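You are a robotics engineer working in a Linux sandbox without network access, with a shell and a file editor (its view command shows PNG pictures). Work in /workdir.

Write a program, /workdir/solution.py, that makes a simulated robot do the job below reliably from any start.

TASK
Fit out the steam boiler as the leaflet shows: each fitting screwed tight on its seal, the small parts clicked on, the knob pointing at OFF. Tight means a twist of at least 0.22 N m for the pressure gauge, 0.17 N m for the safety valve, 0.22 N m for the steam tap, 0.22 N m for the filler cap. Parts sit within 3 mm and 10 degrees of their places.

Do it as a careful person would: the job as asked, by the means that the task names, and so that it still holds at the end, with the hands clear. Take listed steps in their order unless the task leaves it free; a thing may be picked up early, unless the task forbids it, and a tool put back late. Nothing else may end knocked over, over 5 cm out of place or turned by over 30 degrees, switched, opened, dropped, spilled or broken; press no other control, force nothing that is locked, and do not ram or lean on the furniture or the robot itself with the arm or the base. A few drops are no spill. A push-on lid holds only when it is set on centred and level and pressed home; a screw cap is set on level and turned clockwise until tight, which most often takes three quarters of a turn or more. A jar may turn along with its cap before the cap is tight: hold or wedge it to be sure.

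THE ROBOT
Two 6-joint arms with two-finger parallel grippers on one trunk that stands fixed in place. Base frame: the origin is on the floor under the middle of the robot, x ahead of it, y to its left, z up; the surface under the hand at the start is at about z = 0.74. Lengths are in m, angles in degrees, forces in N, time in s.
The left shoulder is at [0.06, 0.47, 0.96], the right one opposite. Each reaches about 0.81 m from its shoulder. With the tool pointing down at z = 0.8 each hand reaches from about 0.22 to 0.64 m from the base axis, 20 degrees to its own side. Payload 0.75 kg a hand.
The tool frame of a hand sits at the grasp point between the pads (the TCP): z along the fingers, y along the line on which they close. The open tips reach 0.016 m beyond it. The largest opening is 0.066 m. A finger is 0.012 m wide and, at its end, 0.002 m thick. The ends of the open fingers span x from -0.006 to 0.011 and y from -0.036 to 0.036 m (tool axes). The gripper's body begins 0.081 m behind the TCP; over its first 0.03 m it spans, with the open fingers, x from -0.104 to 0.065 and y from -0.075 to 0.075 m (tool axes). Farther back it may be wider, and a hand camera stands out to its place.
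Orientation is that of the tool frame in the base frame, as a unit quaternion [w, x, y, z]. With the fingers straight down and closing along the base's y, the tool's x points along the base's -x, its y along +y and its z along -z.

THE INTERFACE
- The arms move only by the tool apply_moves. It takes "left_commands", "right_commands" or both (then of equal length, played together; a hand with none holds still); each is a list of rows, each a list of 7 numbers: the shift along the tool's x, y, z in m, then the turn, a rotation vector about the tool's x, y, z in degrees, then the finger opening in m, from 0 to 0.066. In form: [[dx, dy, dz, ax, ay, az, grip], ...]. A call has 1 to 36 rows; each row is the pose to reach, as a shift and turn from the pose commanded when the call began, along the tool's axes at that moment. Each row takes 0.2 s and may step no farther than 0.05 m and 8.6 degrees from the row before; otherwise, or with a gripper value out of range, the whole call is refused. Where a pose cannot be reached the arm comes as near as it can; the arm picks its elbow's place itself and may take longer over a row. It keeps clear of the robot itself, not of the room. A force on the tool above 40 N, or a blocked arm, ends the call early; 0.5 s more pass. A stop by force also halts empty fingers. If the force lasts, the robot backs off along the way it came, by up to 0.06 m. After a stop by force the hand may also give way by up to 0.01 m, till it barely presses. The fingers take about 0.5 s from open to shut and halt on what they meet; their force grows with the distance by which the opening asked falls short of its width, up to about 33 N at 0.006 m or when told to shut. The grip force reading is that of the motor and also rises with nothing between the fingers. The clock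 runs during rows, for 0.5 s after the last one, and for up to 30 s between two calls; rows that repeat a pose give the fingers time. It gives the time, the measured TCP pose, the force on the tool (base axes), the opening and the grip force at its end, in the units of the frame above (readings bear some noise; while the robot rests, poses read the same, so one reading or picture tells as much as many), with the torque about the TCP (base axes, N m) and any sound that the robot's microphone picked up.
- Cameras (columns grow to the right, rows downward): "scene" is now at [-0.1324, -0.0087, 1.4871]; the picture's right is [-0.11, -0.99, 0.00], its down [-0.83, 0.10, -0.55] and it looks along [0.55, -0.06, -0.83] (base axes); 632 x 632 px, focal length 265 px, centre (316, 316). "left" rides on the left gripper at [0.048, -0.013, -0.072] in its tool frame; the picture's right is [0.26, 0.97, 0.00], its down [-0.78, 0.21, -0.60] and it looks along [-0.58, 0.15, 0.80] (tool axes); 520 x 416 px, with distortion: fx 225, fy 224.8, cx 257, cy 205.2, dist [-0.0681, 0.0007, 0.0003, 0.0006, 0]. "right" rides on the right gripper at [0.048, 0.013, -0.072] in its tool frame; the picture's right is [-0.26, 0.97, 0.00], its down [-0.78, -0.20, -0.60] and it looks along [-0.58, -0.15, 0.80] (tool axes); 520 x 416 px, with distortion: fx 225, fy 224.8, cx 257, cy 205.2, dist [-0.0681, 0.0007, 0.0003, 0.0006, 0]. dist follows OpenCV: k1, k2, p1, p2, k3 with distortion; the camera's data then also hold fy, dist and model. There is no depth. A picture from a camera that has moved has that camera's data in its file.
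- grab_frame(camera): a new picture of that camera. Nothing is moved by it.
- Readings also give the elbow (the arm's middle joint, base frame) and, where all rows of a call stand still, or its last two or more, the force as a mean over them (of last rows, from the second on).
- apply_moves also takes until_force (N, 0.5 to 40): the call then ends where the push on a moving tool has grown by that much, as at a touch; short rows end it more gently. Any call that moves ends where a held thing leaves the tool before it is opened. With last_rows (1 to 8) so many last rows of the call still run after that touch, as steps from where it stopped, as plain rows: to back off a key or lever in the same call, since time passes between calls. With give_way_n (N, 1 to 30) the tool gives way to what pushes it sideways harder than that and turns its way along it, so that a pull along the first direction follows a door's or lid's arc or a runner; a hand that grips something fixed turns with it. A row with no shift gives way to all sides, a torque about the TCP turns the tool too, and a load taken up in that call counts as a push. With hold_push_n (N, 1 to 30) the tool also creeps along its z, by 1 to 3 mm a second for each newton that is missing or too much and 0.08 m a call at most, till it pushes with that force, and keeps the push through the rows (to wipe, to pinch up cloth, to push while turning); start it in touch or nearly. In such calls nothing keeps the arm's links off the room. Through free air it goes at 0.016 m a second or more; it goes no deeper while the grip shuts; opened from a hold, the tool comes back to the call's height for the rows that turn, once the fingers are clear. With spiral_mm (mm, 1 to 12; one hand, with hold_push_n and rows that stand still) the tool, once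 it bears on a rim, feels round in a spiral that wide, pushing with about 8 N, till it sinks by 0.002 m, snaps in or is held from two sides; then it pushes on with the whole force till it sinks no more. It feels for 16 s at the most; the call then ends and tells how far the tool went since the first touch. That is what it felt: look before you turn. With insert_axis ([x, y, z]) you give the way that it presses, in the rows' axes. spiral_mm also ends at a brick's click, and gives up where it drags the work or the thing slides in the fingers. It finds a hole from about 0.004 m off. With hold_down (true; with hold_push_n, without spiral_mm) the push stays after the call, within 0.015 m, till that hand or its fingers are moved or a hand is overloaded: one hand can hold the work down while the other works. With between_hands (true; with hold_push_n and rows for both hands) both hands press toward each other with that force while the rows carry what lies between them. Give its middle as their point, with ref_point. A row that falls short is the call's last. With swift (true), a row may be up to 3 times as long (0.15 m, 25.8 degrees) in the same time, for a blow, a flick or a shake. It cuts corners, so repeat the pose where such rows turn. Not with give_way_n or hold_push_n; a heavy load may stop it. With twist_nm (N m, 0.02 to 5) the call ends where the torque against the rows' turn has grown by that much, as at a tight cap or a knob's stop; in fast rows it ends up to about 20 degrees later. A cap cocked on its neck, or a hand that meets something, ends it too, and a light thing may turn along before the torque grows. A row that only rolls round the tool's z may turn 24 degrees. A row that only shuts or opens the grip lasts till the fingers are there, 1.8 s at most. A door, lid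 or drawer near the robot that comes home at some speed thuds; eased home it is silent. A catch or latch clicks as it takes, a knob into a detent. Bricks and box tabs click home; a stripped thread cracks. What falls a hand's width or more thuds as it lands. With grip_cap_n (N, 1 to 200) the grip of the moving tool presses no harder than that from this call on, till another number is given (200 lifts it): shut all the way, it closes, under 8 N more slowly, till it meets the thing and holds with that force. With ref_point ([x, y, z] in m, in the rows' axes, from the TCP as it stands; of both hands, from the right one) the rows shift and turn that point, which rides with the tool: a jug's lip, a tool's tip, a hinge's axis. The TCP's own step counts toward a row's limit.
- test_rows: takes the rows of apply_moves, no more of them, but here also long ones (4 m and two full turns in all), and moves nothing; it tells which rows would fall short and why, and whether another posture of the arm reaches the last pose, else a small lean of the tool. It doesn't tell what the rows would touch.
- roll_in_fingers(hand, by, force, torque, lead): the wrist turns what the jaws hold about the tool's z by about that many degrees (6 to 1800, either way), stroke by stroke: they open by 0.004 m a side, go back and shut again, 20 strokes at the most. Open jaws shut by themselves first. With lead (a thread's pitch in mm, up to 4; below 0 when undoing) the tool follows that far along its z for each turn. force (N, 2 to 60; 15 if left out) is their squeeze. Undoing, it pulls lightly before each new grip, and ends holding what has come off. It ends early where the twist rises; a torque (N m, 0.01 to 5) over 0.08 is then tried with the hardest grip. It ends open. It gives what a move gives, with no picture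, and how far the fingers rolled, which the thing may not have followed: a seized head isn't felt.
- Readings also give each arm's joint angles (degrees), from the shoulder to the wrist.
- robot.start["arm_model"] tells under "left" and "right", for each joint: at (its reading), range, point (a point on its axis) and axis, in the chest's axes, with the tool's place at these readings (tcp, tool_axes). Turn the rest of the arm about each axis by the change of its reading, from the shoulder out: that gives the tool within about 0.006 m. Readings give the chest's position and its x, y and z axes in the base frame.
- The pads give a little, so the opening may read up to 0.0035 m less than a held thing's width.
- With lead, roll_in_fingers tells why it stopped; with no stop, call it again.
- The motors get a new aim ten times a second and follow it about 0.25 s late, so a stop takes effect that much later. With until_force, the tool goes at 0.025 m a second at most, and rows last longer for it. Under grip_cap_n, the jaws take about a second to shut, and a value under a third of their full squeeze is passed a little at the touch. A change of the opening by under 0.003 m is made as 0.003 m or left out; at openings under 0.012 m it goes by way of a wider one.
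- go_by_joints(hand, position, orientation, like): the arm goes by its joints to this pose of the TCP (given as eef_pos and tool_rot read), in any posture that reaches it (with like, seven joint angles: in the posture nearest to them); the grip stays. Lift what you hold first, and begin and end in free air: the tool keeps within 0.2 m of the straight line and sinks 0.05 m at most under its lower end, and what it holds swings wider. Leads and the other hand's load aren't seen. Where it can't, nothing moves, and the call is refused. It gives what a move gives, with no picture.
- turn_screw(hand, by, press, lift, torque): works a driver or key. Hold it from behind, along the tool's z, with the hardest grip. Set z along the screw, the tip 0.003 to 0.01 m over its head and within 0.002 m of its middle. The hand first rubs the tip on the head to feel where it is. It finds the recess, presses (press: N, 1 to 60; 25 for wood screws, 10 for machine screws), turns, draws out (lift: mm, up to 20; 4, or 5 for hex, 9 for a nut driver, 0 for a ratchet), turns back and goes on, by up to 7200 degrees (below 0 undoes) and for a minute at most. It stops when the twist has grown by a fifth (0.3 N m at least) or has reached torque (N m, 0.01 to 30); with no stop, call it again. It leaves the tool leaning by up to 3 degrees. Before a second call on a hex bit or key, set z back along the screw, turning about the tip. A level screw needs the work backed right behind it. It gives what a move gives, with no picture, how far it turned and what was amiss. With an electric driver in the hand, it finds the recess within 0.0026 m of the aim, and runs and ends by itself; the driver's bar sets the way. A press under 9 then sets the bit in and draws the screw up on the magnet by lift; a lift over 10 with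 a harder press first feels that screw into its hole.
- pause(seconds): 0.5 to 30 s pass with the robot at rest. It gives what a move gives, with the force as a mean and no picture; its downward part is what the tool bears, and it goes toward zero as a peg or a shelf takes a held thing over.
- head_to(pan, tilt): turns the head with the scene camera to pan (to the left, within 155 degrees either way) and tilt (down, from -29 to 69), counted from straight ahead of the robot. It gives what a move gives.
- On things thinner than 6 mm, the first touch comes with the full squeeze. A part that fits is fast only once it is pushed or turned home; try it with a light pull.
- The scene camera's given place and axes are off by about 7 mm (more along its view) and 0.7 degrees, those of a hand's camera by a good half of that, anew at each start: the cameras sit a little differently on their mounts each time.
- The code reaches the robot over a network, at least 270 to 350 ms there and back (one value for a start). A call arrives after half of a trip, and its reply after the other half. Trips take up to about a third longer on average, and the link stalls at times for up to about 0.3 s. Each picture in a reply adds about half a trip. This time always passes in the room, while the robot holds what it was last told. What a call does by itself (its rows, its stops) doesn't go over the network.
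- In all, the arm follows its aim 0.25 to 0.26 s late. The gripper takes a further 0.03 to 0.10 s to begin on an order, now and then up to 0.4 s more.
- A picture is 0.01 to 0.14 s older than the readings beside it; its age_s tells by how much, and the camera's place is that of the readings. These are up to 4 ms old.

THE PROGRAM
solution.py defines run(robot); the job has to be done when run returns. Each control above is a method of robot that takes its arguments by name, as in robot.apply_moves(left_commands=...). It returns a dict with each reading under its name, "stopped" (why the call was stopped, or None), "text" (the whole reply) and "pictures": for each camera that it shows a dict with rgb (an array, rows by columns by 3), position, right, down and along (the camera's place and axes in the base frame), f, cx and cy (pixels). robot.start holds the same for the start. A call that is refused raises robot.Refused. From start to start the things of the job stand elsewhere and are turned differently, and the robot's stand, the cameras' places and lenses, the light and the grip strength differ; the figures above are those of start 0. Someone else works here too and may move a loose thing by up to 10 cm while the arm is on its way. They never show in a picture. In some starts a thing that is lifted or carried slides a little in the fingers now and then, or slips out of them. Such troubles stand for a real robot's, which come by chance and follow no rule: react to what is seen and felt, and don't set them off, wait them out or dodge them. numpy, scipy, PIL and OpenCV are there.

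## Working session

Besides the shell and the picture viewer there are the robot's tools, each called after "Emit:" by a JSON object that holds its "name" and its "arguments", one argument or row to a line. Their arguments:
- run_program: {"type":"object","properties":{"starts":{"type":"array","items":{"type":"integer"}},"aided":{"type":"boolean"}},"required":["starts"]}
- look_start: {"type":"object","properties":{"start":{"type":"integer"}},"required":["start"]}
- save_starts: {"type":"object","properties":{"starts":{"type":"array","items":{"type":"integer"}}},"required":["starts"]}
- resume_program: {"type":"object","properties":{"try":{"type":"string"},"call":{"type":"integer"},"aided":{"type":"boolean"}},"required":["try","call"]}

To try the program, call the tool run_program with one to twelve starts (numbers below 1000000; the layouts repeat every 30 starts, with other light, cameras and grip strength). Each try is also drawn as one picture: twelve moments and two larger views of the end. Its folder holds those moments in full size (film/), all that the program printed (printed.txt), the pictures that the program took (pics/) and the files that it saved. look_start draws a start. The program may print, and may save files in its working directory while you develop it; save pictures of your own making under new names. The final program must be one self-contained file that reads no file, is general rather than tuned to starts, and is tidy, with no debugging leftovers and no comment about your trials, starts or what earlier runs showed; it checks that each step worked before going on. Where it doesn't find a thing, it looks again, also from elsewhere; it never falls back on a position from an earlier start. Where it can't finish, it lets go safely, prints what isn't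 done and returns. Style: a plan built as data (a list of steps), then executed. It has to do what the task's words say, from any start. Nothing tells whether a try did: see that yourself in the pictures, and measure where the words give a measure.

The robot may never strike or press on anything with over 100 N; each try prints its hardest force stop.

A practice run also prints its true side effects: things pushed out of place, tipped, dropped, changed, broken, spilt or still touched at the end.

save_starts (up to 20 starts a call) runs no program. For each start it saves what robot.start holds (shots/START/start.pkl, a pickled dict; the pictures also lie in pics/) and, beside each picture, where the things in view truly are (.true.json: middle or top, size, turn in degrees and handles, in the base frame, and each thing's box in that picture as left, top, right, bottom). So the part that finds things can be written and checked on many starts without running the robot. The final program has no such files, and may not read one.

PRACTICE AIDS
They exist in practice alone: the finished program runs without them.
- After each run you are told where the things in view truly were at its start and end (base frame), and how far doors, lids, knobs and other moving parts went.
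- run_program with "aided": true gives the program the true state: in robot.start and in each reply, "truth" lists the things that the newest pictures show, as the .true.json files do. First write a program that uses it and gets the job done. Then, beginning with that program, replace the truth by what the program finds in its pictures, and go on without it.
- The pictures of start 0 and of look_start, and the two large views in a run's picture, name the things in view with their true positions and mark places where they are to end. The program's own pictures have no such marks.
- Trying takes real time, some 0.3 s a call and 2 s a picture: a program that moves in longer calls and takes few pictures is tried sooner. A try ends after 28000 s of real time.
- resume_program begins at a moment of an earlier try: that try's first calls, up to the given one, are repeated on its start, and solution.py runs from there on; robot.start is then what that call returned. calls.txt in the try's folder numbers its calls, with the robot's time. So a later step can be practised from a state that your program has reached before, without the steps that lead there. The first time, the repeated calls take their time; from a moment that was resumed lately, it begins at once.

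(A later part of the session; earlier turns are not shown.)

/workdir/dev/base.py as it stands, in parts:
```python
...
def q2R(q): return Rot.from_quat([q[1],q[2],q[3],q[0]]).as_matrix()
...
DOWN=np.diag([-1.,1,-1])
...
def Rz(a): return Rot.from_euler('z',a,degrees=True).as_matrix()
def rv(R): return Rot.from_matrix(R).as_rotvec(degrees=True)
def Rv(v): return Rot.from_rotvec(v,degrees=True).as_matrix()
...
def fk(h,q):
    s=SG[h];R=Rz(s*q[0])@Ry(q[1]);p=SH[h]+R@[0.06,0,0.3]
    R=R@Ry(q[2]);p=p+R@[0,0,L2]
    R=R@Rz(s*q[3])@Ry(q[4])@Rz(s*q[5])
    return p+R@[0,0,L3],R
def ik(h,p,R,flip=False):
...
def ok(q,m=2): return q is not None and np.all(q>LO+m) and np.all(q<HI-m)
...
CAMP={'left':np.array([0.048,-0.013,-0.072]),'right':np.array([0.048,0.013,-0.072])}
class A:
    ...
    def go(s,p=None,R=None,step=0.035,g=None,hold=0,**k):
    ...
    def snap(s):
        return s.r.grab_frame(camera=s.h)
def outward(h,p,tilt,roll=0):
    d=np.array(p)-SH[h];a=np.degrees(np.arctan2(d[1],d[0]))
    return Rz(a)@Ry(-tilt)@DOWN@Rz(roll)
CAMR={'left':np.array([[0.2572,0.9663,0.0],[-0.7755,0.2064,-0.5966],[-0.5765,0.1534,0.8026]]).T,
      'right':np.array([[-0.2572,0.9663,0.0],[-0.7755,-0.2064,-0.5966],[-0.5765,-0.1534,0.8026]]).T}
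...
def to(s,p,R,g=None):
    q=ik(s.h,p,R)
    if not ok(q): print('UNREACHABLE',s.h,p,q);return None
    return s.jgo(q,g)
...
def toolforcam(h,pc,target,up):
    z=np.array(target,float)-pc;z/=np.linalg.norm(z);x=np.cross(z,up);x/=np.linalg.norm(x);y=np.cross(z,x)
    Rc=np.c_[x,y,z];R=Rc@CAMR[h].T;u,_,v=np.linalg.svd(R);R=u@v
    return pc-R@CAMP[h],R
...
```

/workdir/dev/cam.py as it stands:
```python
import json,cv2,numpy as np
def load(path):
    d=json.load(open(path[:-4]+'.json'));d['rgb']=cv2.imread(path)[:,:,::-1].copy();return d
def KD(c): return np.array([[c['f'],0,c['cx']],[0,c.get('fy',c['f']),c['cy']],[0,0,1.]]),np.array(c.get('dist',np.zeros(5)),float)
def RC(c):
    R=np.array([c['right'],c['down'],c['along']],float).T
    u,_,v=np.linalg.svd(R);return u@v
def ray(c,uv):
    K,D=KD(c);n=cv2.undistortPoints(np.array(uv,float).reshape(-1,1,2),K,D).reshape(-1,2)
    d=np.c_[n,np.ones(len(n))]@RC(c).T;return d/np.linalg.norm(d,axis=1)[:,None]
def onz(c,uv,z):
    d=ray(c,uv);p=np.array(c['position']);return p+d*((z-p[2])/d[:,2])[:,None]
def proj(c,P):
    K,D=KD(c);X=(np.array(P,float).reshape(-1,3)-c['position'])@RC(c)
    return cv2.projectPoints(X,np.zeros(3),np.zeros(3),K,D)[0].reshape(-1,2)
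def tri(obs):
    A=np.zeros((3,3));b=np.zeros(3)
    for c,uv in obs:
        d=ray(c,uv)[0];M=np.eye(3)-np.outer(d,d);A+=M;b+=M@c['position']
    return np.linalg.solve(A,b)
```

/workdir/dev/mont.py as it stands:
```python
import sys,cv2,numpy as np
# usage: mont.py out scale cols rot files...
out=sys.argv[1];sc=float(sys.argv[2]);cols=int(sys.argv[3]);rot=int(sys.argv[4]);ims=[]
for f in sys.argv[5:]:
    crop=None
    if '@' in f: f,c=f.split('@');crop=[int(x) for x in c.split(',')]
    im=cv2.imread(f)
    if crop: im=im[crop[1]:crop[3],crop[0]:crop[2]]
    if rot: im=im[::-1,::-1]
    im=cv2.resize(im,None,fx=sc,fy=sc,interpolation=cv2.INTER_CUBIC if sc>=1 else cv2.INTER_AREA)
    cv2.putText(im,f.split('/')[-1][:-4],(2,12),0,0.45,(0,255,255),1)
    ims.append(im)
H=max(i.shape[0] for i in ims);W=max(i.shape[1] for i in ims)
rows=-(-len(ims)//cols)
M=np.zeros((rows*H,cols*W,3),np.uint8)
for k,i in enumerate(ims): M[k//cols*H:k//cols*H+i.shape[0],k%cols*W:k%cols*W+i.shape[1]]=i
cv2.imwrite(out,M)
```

View /workdir/dev/m.png

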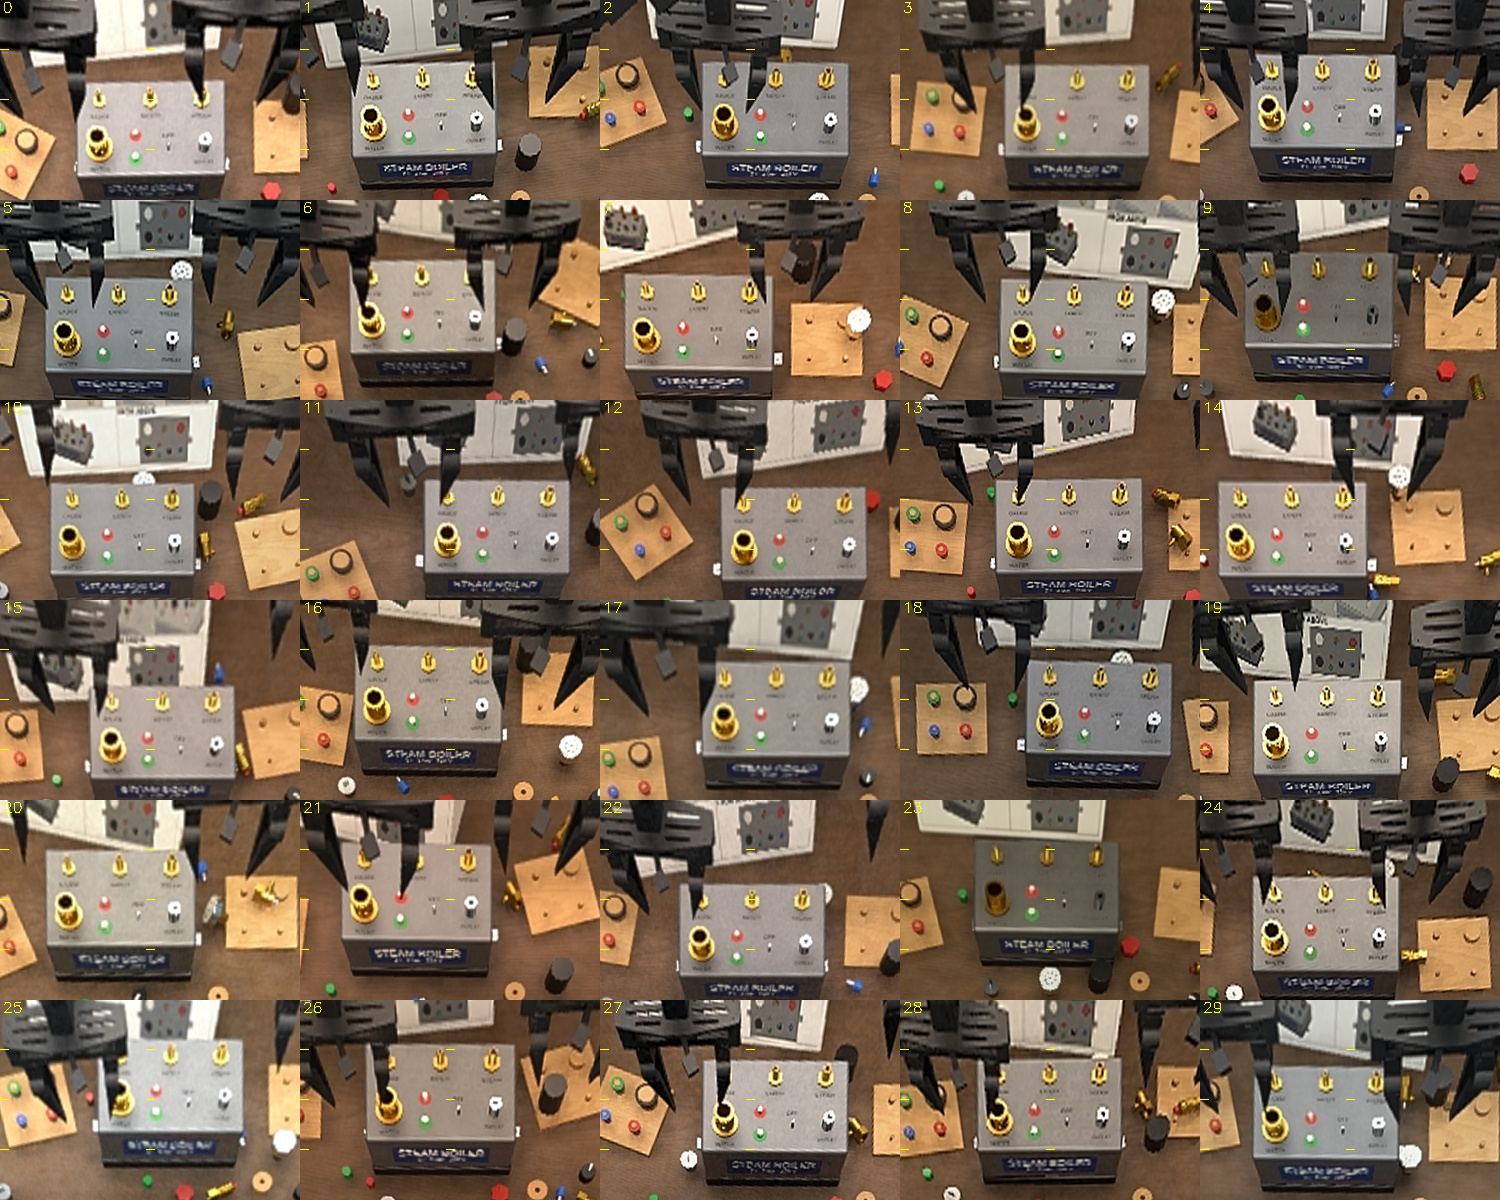

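```bash
cd /workdir; cat > dev/e2.py <<'E'
def run(robot):
    L=A(robot,'left');R=A(robot,'right')
    R.go([0.3,-0.4,1.05],DOWN)
    L.go([0.3,0.4,1.05],DOWN)
    # left hand looks at right hand
    pr=np.array([0.36,-0.10,1.0])
    R.to(pr,DOWN)
    p,Rt=toolforcam('left',np.array([0.33,0.20,1.12]),pr+[0,0,0.06],[0,0,-1])
    print(p,ik('left',p,Rt))
    L.to(p,Rt)
    robot.head_to(pan=-10,tilt=42)
    for a in (0,-45,-90,-135,-180,45,90):
        if not R.to(pr,Rz(a)@DOWN): continue
        robot.pause(seconds=1)
        L.snap();robot.grab_frame(camera='scene')
    R.to(pr,DOWN)
    for g in (0.066,0.05,0.04,0.03,0.02,0.01,0.0):
        R.go(g=g,hold=4);L.snap();R.snap()
E
cat dev/base.py dev/e2.py > solution.py
```

```text
(no output)
```

Emit:
{"name": "run_program", "arguments": {
  "starts": [0]
}}

```text
start 0: the program ran to its end; ended at 78 s after 52 calls; force stops 0; side effects: none; picture: runs/007_start0/film.png
truly, at the start (base frame, m): blue seal middle [0.454, 0.379, 0.764], turned -118.0 degrees; red seal middle [0.421, 0.317, 0.764], turned -118.0 degrees; green seal middle [0.52, 0.344, 0.764], turned -118.0 degrees; black seal middle [0.487, 0.282, 0.764], turned -118.0 degrees; strainer middle [0.291, 0.23, 0.759], turned 105.0 degrees; pressure gauge middle [0.568, -0.437, 0.762], turned 49.0 degrees; safety valve middle [0.642, -0.297, 0.753], turned 118.0 degrees; steam tap middle [0.306, -0.402, 0.751], turned 27.0 degrees; filler cap middle [0.57, -0.311, 0.773], turned 96.0 degrees; red handwheel middle [0.374, -0.261, 0.748], turned -95.0 degrees; green lamp lens middle [0.317, -0.006, 0.748], turned -40.0 degrees; heat knob middle [0.69, -0.181, 0.75], turned -176.0 degrees; blue outlet stopper middle [0.388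, -0.465, 0.75], turned -123.0 degrees; stopper stand middle [0.305, -0.205, 0.75], turned -90.0 degrees; seal board middle [0.473, 0.329, 0.754], turned -118.0 degrees
truly, at the end (base frame, m): blue seal middle [0.454, 0.379, 0.764], turned -118.0 degrees; red seal middle [0.421, 0.317, 0.764], turned -118.0 degrees; green seal middle [0.52, 0.344, 0.764], turned -118.0 degrees; black seal middle [0.487, 0.282, 0.764], turned -118.0 degrees; strainer middle [0.291, 0.23, 0.759], turned 105.0 degrees; pressure gauge middle [0.568, -0.437, 0.762], turned 49.0 degrees; safety valve middle [0.642, -0.297, 0.753], turned 118.0 degrees; steam tap middle [0.306, -0.402, 0.751], turned 27.0 degrees; filler cap middle [0.57, -0.311, 0.773], turned 96.0 degrees; red handwheel middle [0.374, -0.261, 0.748], turned -95.0 degrees; red lamp lens middle [0.598, 0.043, 0.748], turned 179.0 degrees; green lamp lens middle [0.317, -0.006, 0.748], turned -40.0 degrees; heat knob middle [0.69, -0.181, 0.75], turned -176.0 degrees; blue outlet stopper middle [0.388, -0.465, 0.75], turned -123.0 degrees; stopper stand middle [0.305, -0.205, 0.75], turned -90.0 degrees; fitting board middle [0.5, -0.305, 0.75], turned -90.0 degrees
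 1.0485] err [ 1.   0.8 -1.5] [0.3 1.1 0.1] F [10.9, 3.6, 5.4] T [-0.23, 0.4, -0.03] g 0.0661 0.2 
   5.0 l [0.299, 0.3972, 1.0471] err [-1.  -2.8 -2.9] [-0.1  0.7 -0.2] F [12.0, -4.6, 4.5] T [0.2, 0.39, 0.03] g 0.0661 0.1 
   7.9 r [0.3593, -0.1019, 1.0036] err [-0.7 -1.9  3.6] [ 0.5  0.2 -0. ] F [-10.5, -15.0, -6.1] T [0.4, -0.22, 0.06] g 0.0661 0.1 
[0.33869242 0.11526941 1.09994584] [ 39.82372589  -2.69535328  95.40715254  33.18664027  59.12219701
 -69.51476271]
  11.8 l [0.3387, 0.1186, 1.1015] err [0.  3.3 1.6] [0.2 0.5 0.2] F [-9.3, 9.1, -5.6] T [0.34, 0.22, -0.23] g 0.0661 0.0 
  14.5 r [0.3593, -0.1018, 1.0036] err [-0.7 -1.8  3.6] [ 0.5  0.2 -0. ] F [-11.5, -14.3, -5.9] T [0.32, -0.15, 0.05] g 0.0661 0.0 
  19.7 r [0.3597, -0.101, 1.0033] err [-0.3 -1.   3.3] [ 0.4 -0.  -0. ] F [-6.4, -8.6, -4.2] T [0.3, -0.11, 0.06] g 0.0661 0.0 
  24.9 r [0.3594, -0.1011, 1.0033] err [-0.6 -1.1  3.3] [ 0.3 -0.   0.2] F [-3.2, -4.2, 1.0] T [-0.27, 0.18, 0.06] g 0.0661 0.0 
UNREACHABLE right [ 0.36 -0.1   1.  ] [  50.9644871    23.92422398   67.96555968    0.           88.11021634
 -174.0355129 ]
  37.0 r [0.36, -0.1002, 1.0023] err [ 0.  -0.2  2.3] [ 0.3  0.1 -0.2] F [3.9, 5.6, 6.2] T [-0.42, 0.19, -0.04] g 0.0661 0.0 
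  44.8 r [0.3601, -0.1006, 1.0018] err [ 0.1 -0.6  1.8] [ 0.3 -0.   0.1] F [4.0, 3.7, 3.8] T [-0.33, 0.32, 0.03] g 0.0661 0.1 
  49.9 r [0.3593, -0.101, 1.0024] err [-0.7 -1.   2.4] [ 0.2  0.2 -0.3] F [-4.9, -6.4, -1.6] T [-0.12, -0.01, -0.03] g 0.0661 0.0 
  56.3 r [0.3597, -0.1007, 1.0024] err [-0.3 -0.7  2.4] [0.3 0.1 0.1] F [-1.9, -3.7, 0.8] T [-0.11, 0.16, 0.04] g 0.0661 0.2 
  58.2 r [0.3597, -0.1007, 1.0024] err [-0.3 -0.7  2.4] [0.3 0.1 0.1] F [-2.4, -5.4, -0.2] T [-0.18, 0.15, 0.06] g 0.0661 0.1 
  61.3 r [0.3597, -0.1006, 1.0024] err [-0.3 -0.6  2.4] [0.3 0.1 0.1] F [-3.0, -4.2, -0.6] T [-0.18, 0.05, 0.01] g 0.05 0.0 
  64.5 r [0.3597, -0.1006, 1.0024] err [-0.3 -0.6  2.4] [0.3 0.1 0.1] F [-4.3, -5.2, -0.5] T [-0.19, 0.01, 0.0] g 0.0399 0.0 
  67.6 r [0.3597, -0.1006, 1.0024] err [-0.3 -0.6  2.4] [0.3 0.1 0.1] F [-4.2, -5.6, -0.3] T [-0.19, 0.07, 0.05] g 0.0301 0.1 
  70.8 r [0.3597, -0.1006, 1.0024] err [-0.3 -0.6  2.4] [0.3 0.1 0.1] F [-3.7, -5.6, -1.0] T [-0.18, 0.04, 0.03] g 0.0199 0.1 
  73.9 r [0.3597, -0.1006, 1.0024] err [-0.3 -0.6  2.4] [0.3 0.1 0.1] F [-3.8, -5.7, 0.2] T [-0.14, 0.06, 0.03] g 0.0101 0.0 
  76.8 r [0.3597, -0.1006, 1.0024] err [-0.3 -0.6  2.4] [0.3 0.1 0.1] F [-3.4, -5.0, -0.5] T [-0.19, 0.07, 0.02] g 0.0 25.8
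```

```bash
cd /workdir; ls runs/007_start0/pics/*.png | xargs -n1 basename | tr '\n' ' '
```

```text
000_left.png 000_right.png 000_scene.png 010_left.png 011_scene.png 014_left.png 015_scene.png 018_left.png 019_scene.png 025_left.png 026_scene.png 030_left.png 031_scene.png 034_left.png 035_scene.png 039_left.png 040_right.png 042_left.png 043_right.png 046_left.png 047_right.png 049_left.png 050_right.png 053_left.png 054_right.png 056_left.png 057_right.png 060_left.png 061_right.png 
```

```bash
cd /workdir; P=runs/007_start0/pics; python3 dev/mont.py dev/m.png 1.0 3 1 $P/010_left.png $P/014_left.png $P/018_left.png $P/025_left.png $P/030_left.png $P/034_left.png;  python3 dev/mont.py dev/m2.png 2.0 3 0 $P/011_scene.png@210,180,470,400 $P/015_scene.png@210,180,470,400 $P/019_scene.png@210,180,470,400 $P/026_scene.png@210,180,470,400 $P/031_scene.png@210,180,470,400 $P/035_scene.png@210,180,470,400
```

```text
(no output)
```

View /workdir/dev/m.png

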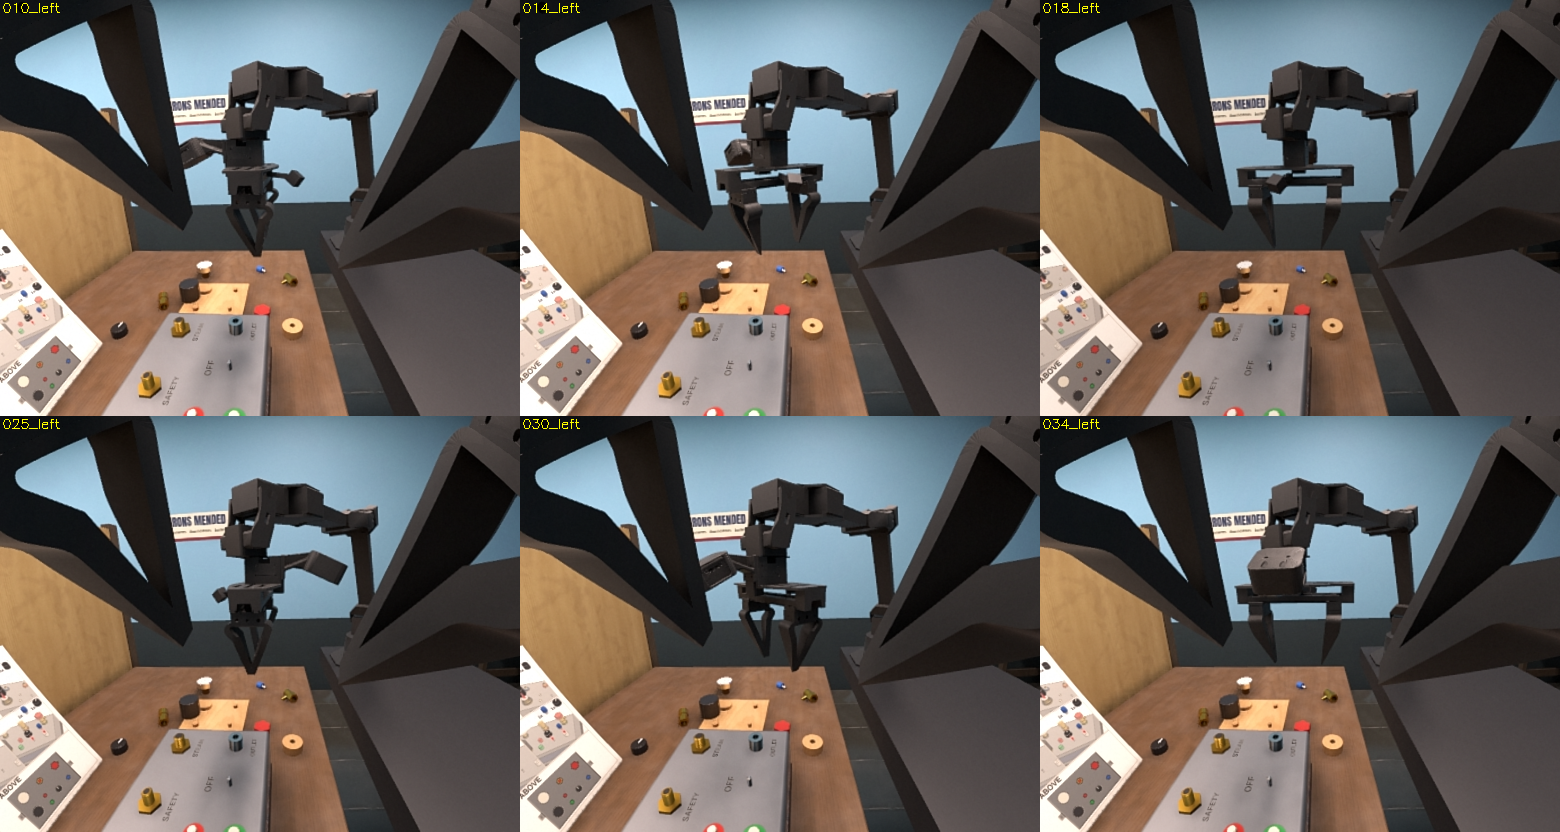

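View /workdir/dev/m2.png

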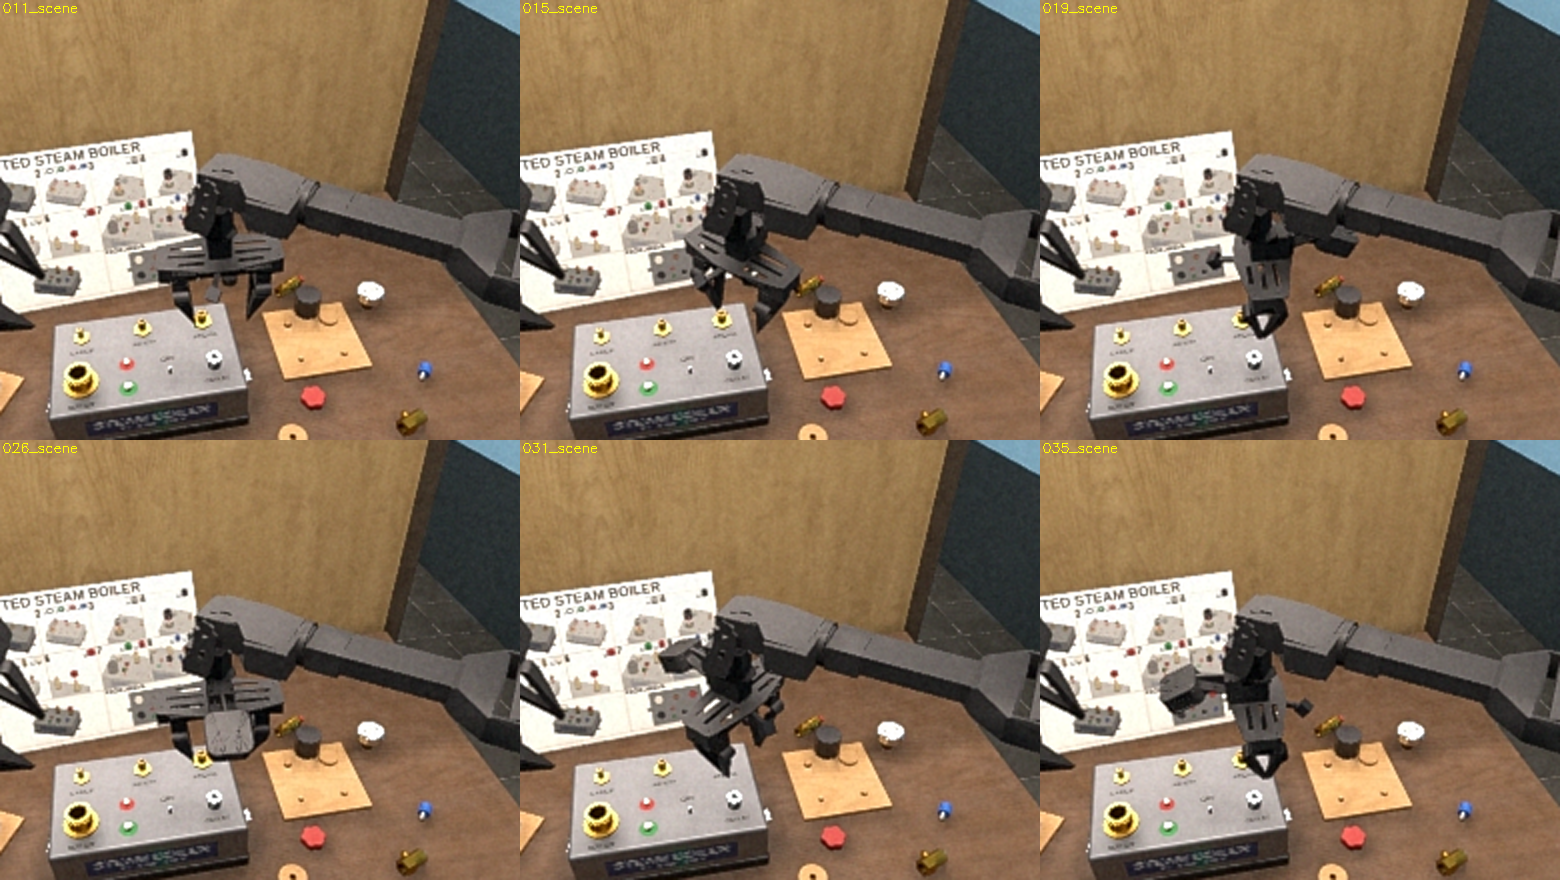

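```bash
cd /workdir; cat > dev/t1.py <<'E'
import sys;sys.path.insert(0,'/workdir/dev')
from cam import *;from base import *
P='/workdir/runs/007_start0/pics/'
out=[]
for f,a,ax in (('010',0,0),('025',-180,0),('018',-90,1),('034',90,1)):
    c=load(P+f+'_left.png');R=Rz(a)@DOWN;p=np.array([0.3595,-0.101,1.003])
    us=np.arange(-0.13,0.13,0.0006);zs=np.arange(-0.26,0.04,0.0006)
    Z,U=np.meshgrid(zs,us,indexing='ij');X=np.zeros(Z.shape+(3,));X[...,ax]=U;X[...,2]=Z
    uv=proj(c,X.reshape(-1,3)@R.T+p).astype(np.float32).reshape(Z.shape+(2,))
    w=cv2.remap(c['rgb'],uv[...,0],uv[...,1],cv2.INTER_CUBIC)[:,:,::-1].copy()
    w=(255*(w/255.)**0.55).astype(np.uint8)
    for v in np.arange(-0.12,0.121,0.02): x=int((v+0.13)/0.0006);cv2.line(w,(x,0),(x,w.shape[0]),(0,0,255) if abs(v)<1e-6 else (0,200,0),1);cv2.putText(w,'%d'%round(v*1000),(x-10,10),0,0.33,(0,0,255))
    for v in np.arange(-0.24,0.021,0.02): y=int((v+0.26)/0.0006);cv2.line(w,(0,y),(w.shape[1],y),(0,0,255) if abs(v)<1e-6 else (0,200,0),1);cv2.putText(w,'%d'%round(v*1000),(0,y),0,0.33,(0,0,255))
    out.append(w)
cv2.imwrite('/workdir/dev/m.png',np.vstack([np.hstack(out[:2]),np.hstack(out[2:])]))
E
python3 dev/t1.py; P=runs/007_start0/pics; python3 dev/mont.py dev/m2.png 1 3 0 $P/040_right.png $P/043_right.png $P/050_right.png $P/054_right.png $P/057_right.png $P/061_right.png
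```

```text
(no output)
```

View /workdir/dev/m.png

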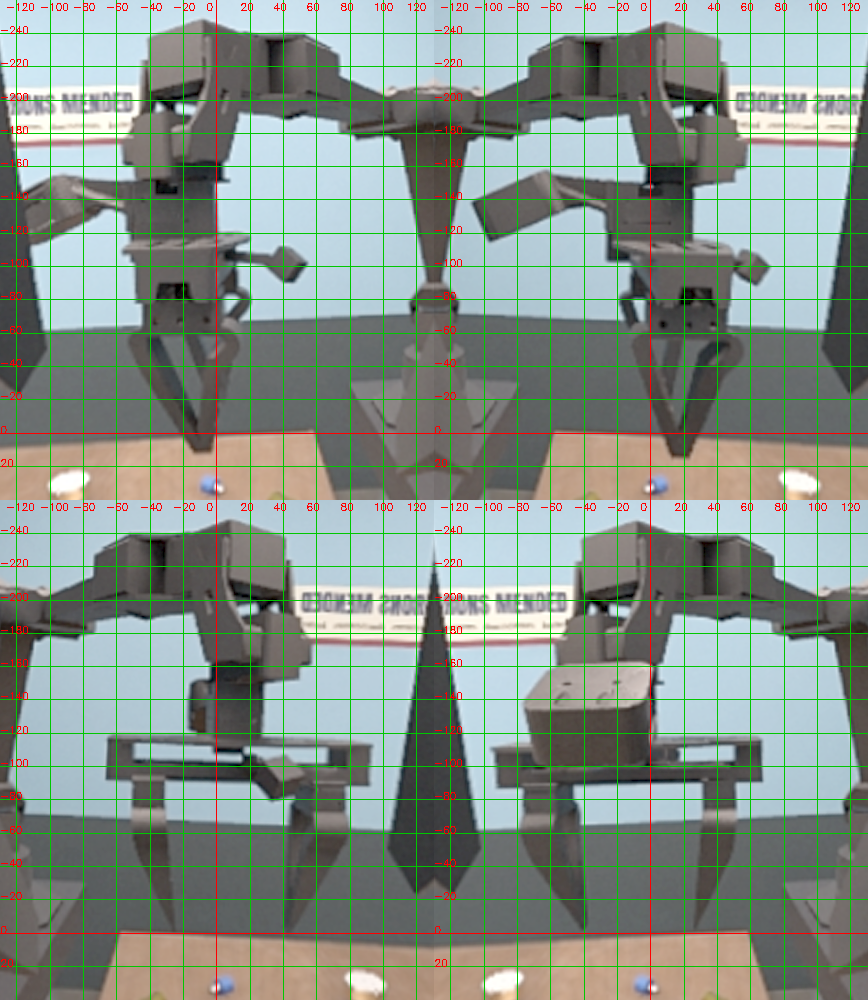

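View /workdir/dev/m2.png

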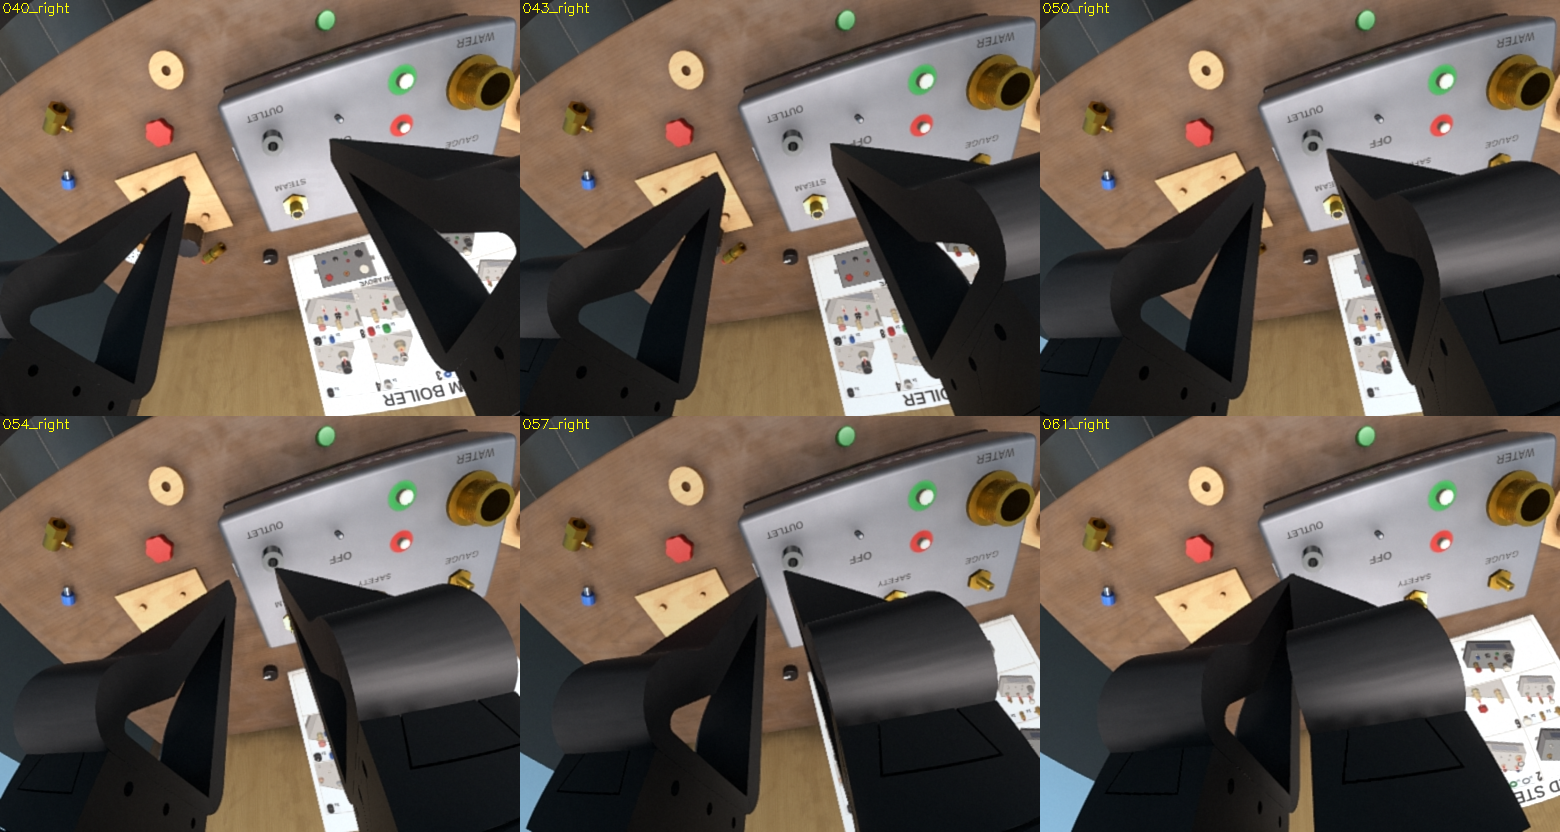

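```bash
cd /workdir; df -h . | tail -1; cat >> dev/base.py <<'E'
LOG=[]
class Rec:
    def __init__(s,r): s._r=r;s.start=r.start;s.Refused=r.Refused;LOG.append(('start',{},s._strip(r.start)))
    def _strip(s,o):
        d={k:v for k,v in o.items() if k!='pictures'}
        d['pictures']={c:{k:v for k,v in p.items() if k!='rgb'} for c,p in o.get('pictures',{}).items()};return d
    def __getattr__(s,n):
        def f(**k):
            o=getattr(s._r,n)(**k);LOG.append((n,k,s._strip(o)));return o
        return f
def note(tag,**k): LOG.append(('note:'+tag,k,{}))
def run(robot):
    try: main(Rec(robot))
    finally: pickle.dump(LOG,open('log.pkl','wb'))
def settle(s,p,R,n=3,tol=0.002):
    """bring the measured pose to p,R"""
    for i in range(n):
        o=s.o;e=np.array(p)-o[s.h+'_eef_pos'];r=rv(R@q2R(o[s.h+'_tool_rot']).T)
        if np.linalg.norm(e)<tol: break
        s.go(s.p+e,Rv(r)@s.R,hold=2)
A.settle=settle
A.show0=A.show
def quiet(s,o):
    if o['stopped'] or 'out of reach' in o['text']: s.show0(o)
E
cat > dev/e3.py <<'E'
def main(robot):
    A.show=quiet
    L=A(robot,'left');R=A(robot,'right')
    R.go([0.3,-0.4,1.05],DOWN)
    L.go([0.3,0.4,1.05],DOWN)
    for a,p,t,roll in ((R,[0.35,-0.35,0.85],0,0),(R,[0.55,-0.1,0.97],35,0),(L,[0.45,0.12,0.97],10,0),(L,[0.56,0.0,0.98],45,90)):
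        Rt=outward(a.h,p,t,roll);a.to(p,Rt);q0=ik(a.h,p,Rt)
        for d in list(np.arange(0.25,1.6,0.25))+list(np.arange(1.25,-1.6,-0.25))+list(np.arange(-1.25,0.1,0.25)):
            q=q0+d*np.array([1,1,1,1,1,1.]);pp,RR=fk(a.h,q)
            a.go(pp,RR,hold=3);note('step',h=a.h,q=q,d=d,q0=q0)
        for k in range(4): robot.pause(seconds=2);note('rest',h=a.h,q=q,d=d,q0=q0)
        sg=1 if a.h=='left' else -1
        a.to([0.3,sg*0.4,1.05],DOWN)
    rng=np.random.default_rng(1)
    for a in (L,R):
        sg=1 if a.h=='left' else -1
        n=0
        while n<22:
            p=np.array([rng.uniform(0.33,0.55),rng.uniform(-0.12,0.18)*sg,rng.uniform(0.93,1.02)])
            Rt=outward(a.h,p,rng.uniform(0,40),rng.uniform(-165,165));q=ik(a.h,p,Rt)
            if not ok(q) or q[2]<28 or q[4]<25: continue
            pc=p+Rt@CAMP[a.h];v=Rt@CAMR[a.h][:,2];t=np.array([0.445,0,0.84])-pc
            if v@t/np.linalg.norm(t)<0.85: continue
            a.to([p[0],p[1],1.03],Rt) if ok(ik(a.h,[p[0],p[1],1.03],Rt)) else None
            a.to(p,Rt);o=robot.pause(seconds=0.6);a.snap();note('pic',h=a.h,q=q);n+=1
            a.go(p+[0,0,0.02]) 
        a.to([0.3,sg*0.4,1.05],DOWN)
E
cat dev/base.py dev/e3.py > solution.py
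```

```text
/dev/vda        252G  1.5G   80G   2% /
```

Emit:
{"name": "run_program", "arguments": {
  "starts": [0]
}}

```text
start 0: the program ran to its end; ended at 630 s after 353 calls; force stops 0; side effects: none; picture: runs/008_start0/film.png
truly, at the start (base frame, m): blue seal middle [0.454, 0.379, 0.764], turned -118.0 degrees; red seal middle [0.421, 0.317, 0.764], turned -118.0 degrees; green seal middle [0.52, 0.344, 0.764], turned -118.0 degrees; black seal middle [0.487, 0.282, 0.764], turned -118.0 degrees; strainer middle [0.291, 0.23, 0.759], turned 105.0 degrees; pressure gauge middle [0.568, -0.437, 0.762], turned 49.0 degrees; safety valve middle [0.642, -0.297, 0.753], turned 118.0 degrees; steam tap middle [0.306, -0.402, 0.751], turned 27.0 degrees; filler cap middle [0.57, -0.311, 0.773], turned 96.0 degrees; red handwheel middle [0.374, -0.261, 0.748], turned -95.0 degrees; green lamp lens middle [0.317, -0.006, 0.748], turned -40.0 degrees; heat knob middle [0.69, -0.181, 0.75], turned -176.0 degrees; blue outlet stopper middle [0.388, -0.465, 0.75], turned -123.0 degrees; stopper stand middle [0.305, -0.205, 0.75], turned -90.0 degrees; seal board middle [0.473, 0.329, 0.754], turned -118.0 degrees
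truly, at the end (base frame, m): red seal middle [0.421, 0.317, 0.764], turned -118.0 degrees; green seal middle [0.52, 0.344, 0.764], turned -118.0 degrees; black seal middle [0.487, 0.282, 0.764], turned -118.0 degrees; strainer middle [0.291, 0.23, 0.759], turned 105.0 degrees; pressure gauge middle [0.568, -0.437, 0.762], turned 49.0 degrees; safety valve middle [0.642, -0.297, 0.753], turned 118.0 degrees; steam tap middle [0.306, -0.402, 0.751], turned 27.0 degrees; filler cap middle [0.57, -0.311, 0.773], turned 96.0 degrees; red handwheel middle [0.374, -0.261, 0.748], turned -95.0 degrees; green lamp lens middle [0.317, -0.006, 0.748], turned -40.0 degrees; heat knob middle [0.69, -0.181, 0.75], turned -176.0 degrees; blue outlet stopper middle [0.388, -0.465, 0.75], turned -123.0 degrees; seal board middle [0.473, 0.329, 0.754], turned -118.0 degrees; stopper stand middle [0.305, -0.205, 0.75], turned -90.0 degrees; fitting board middle [0.5, -0.305, 0.75], turned -90.0 degrees
```

```bash
cd /workdir; ls runs/008_start0/
```

```text
calls.txt
film
film.png
log.pkl
pics
printed.txt
solution.py
```

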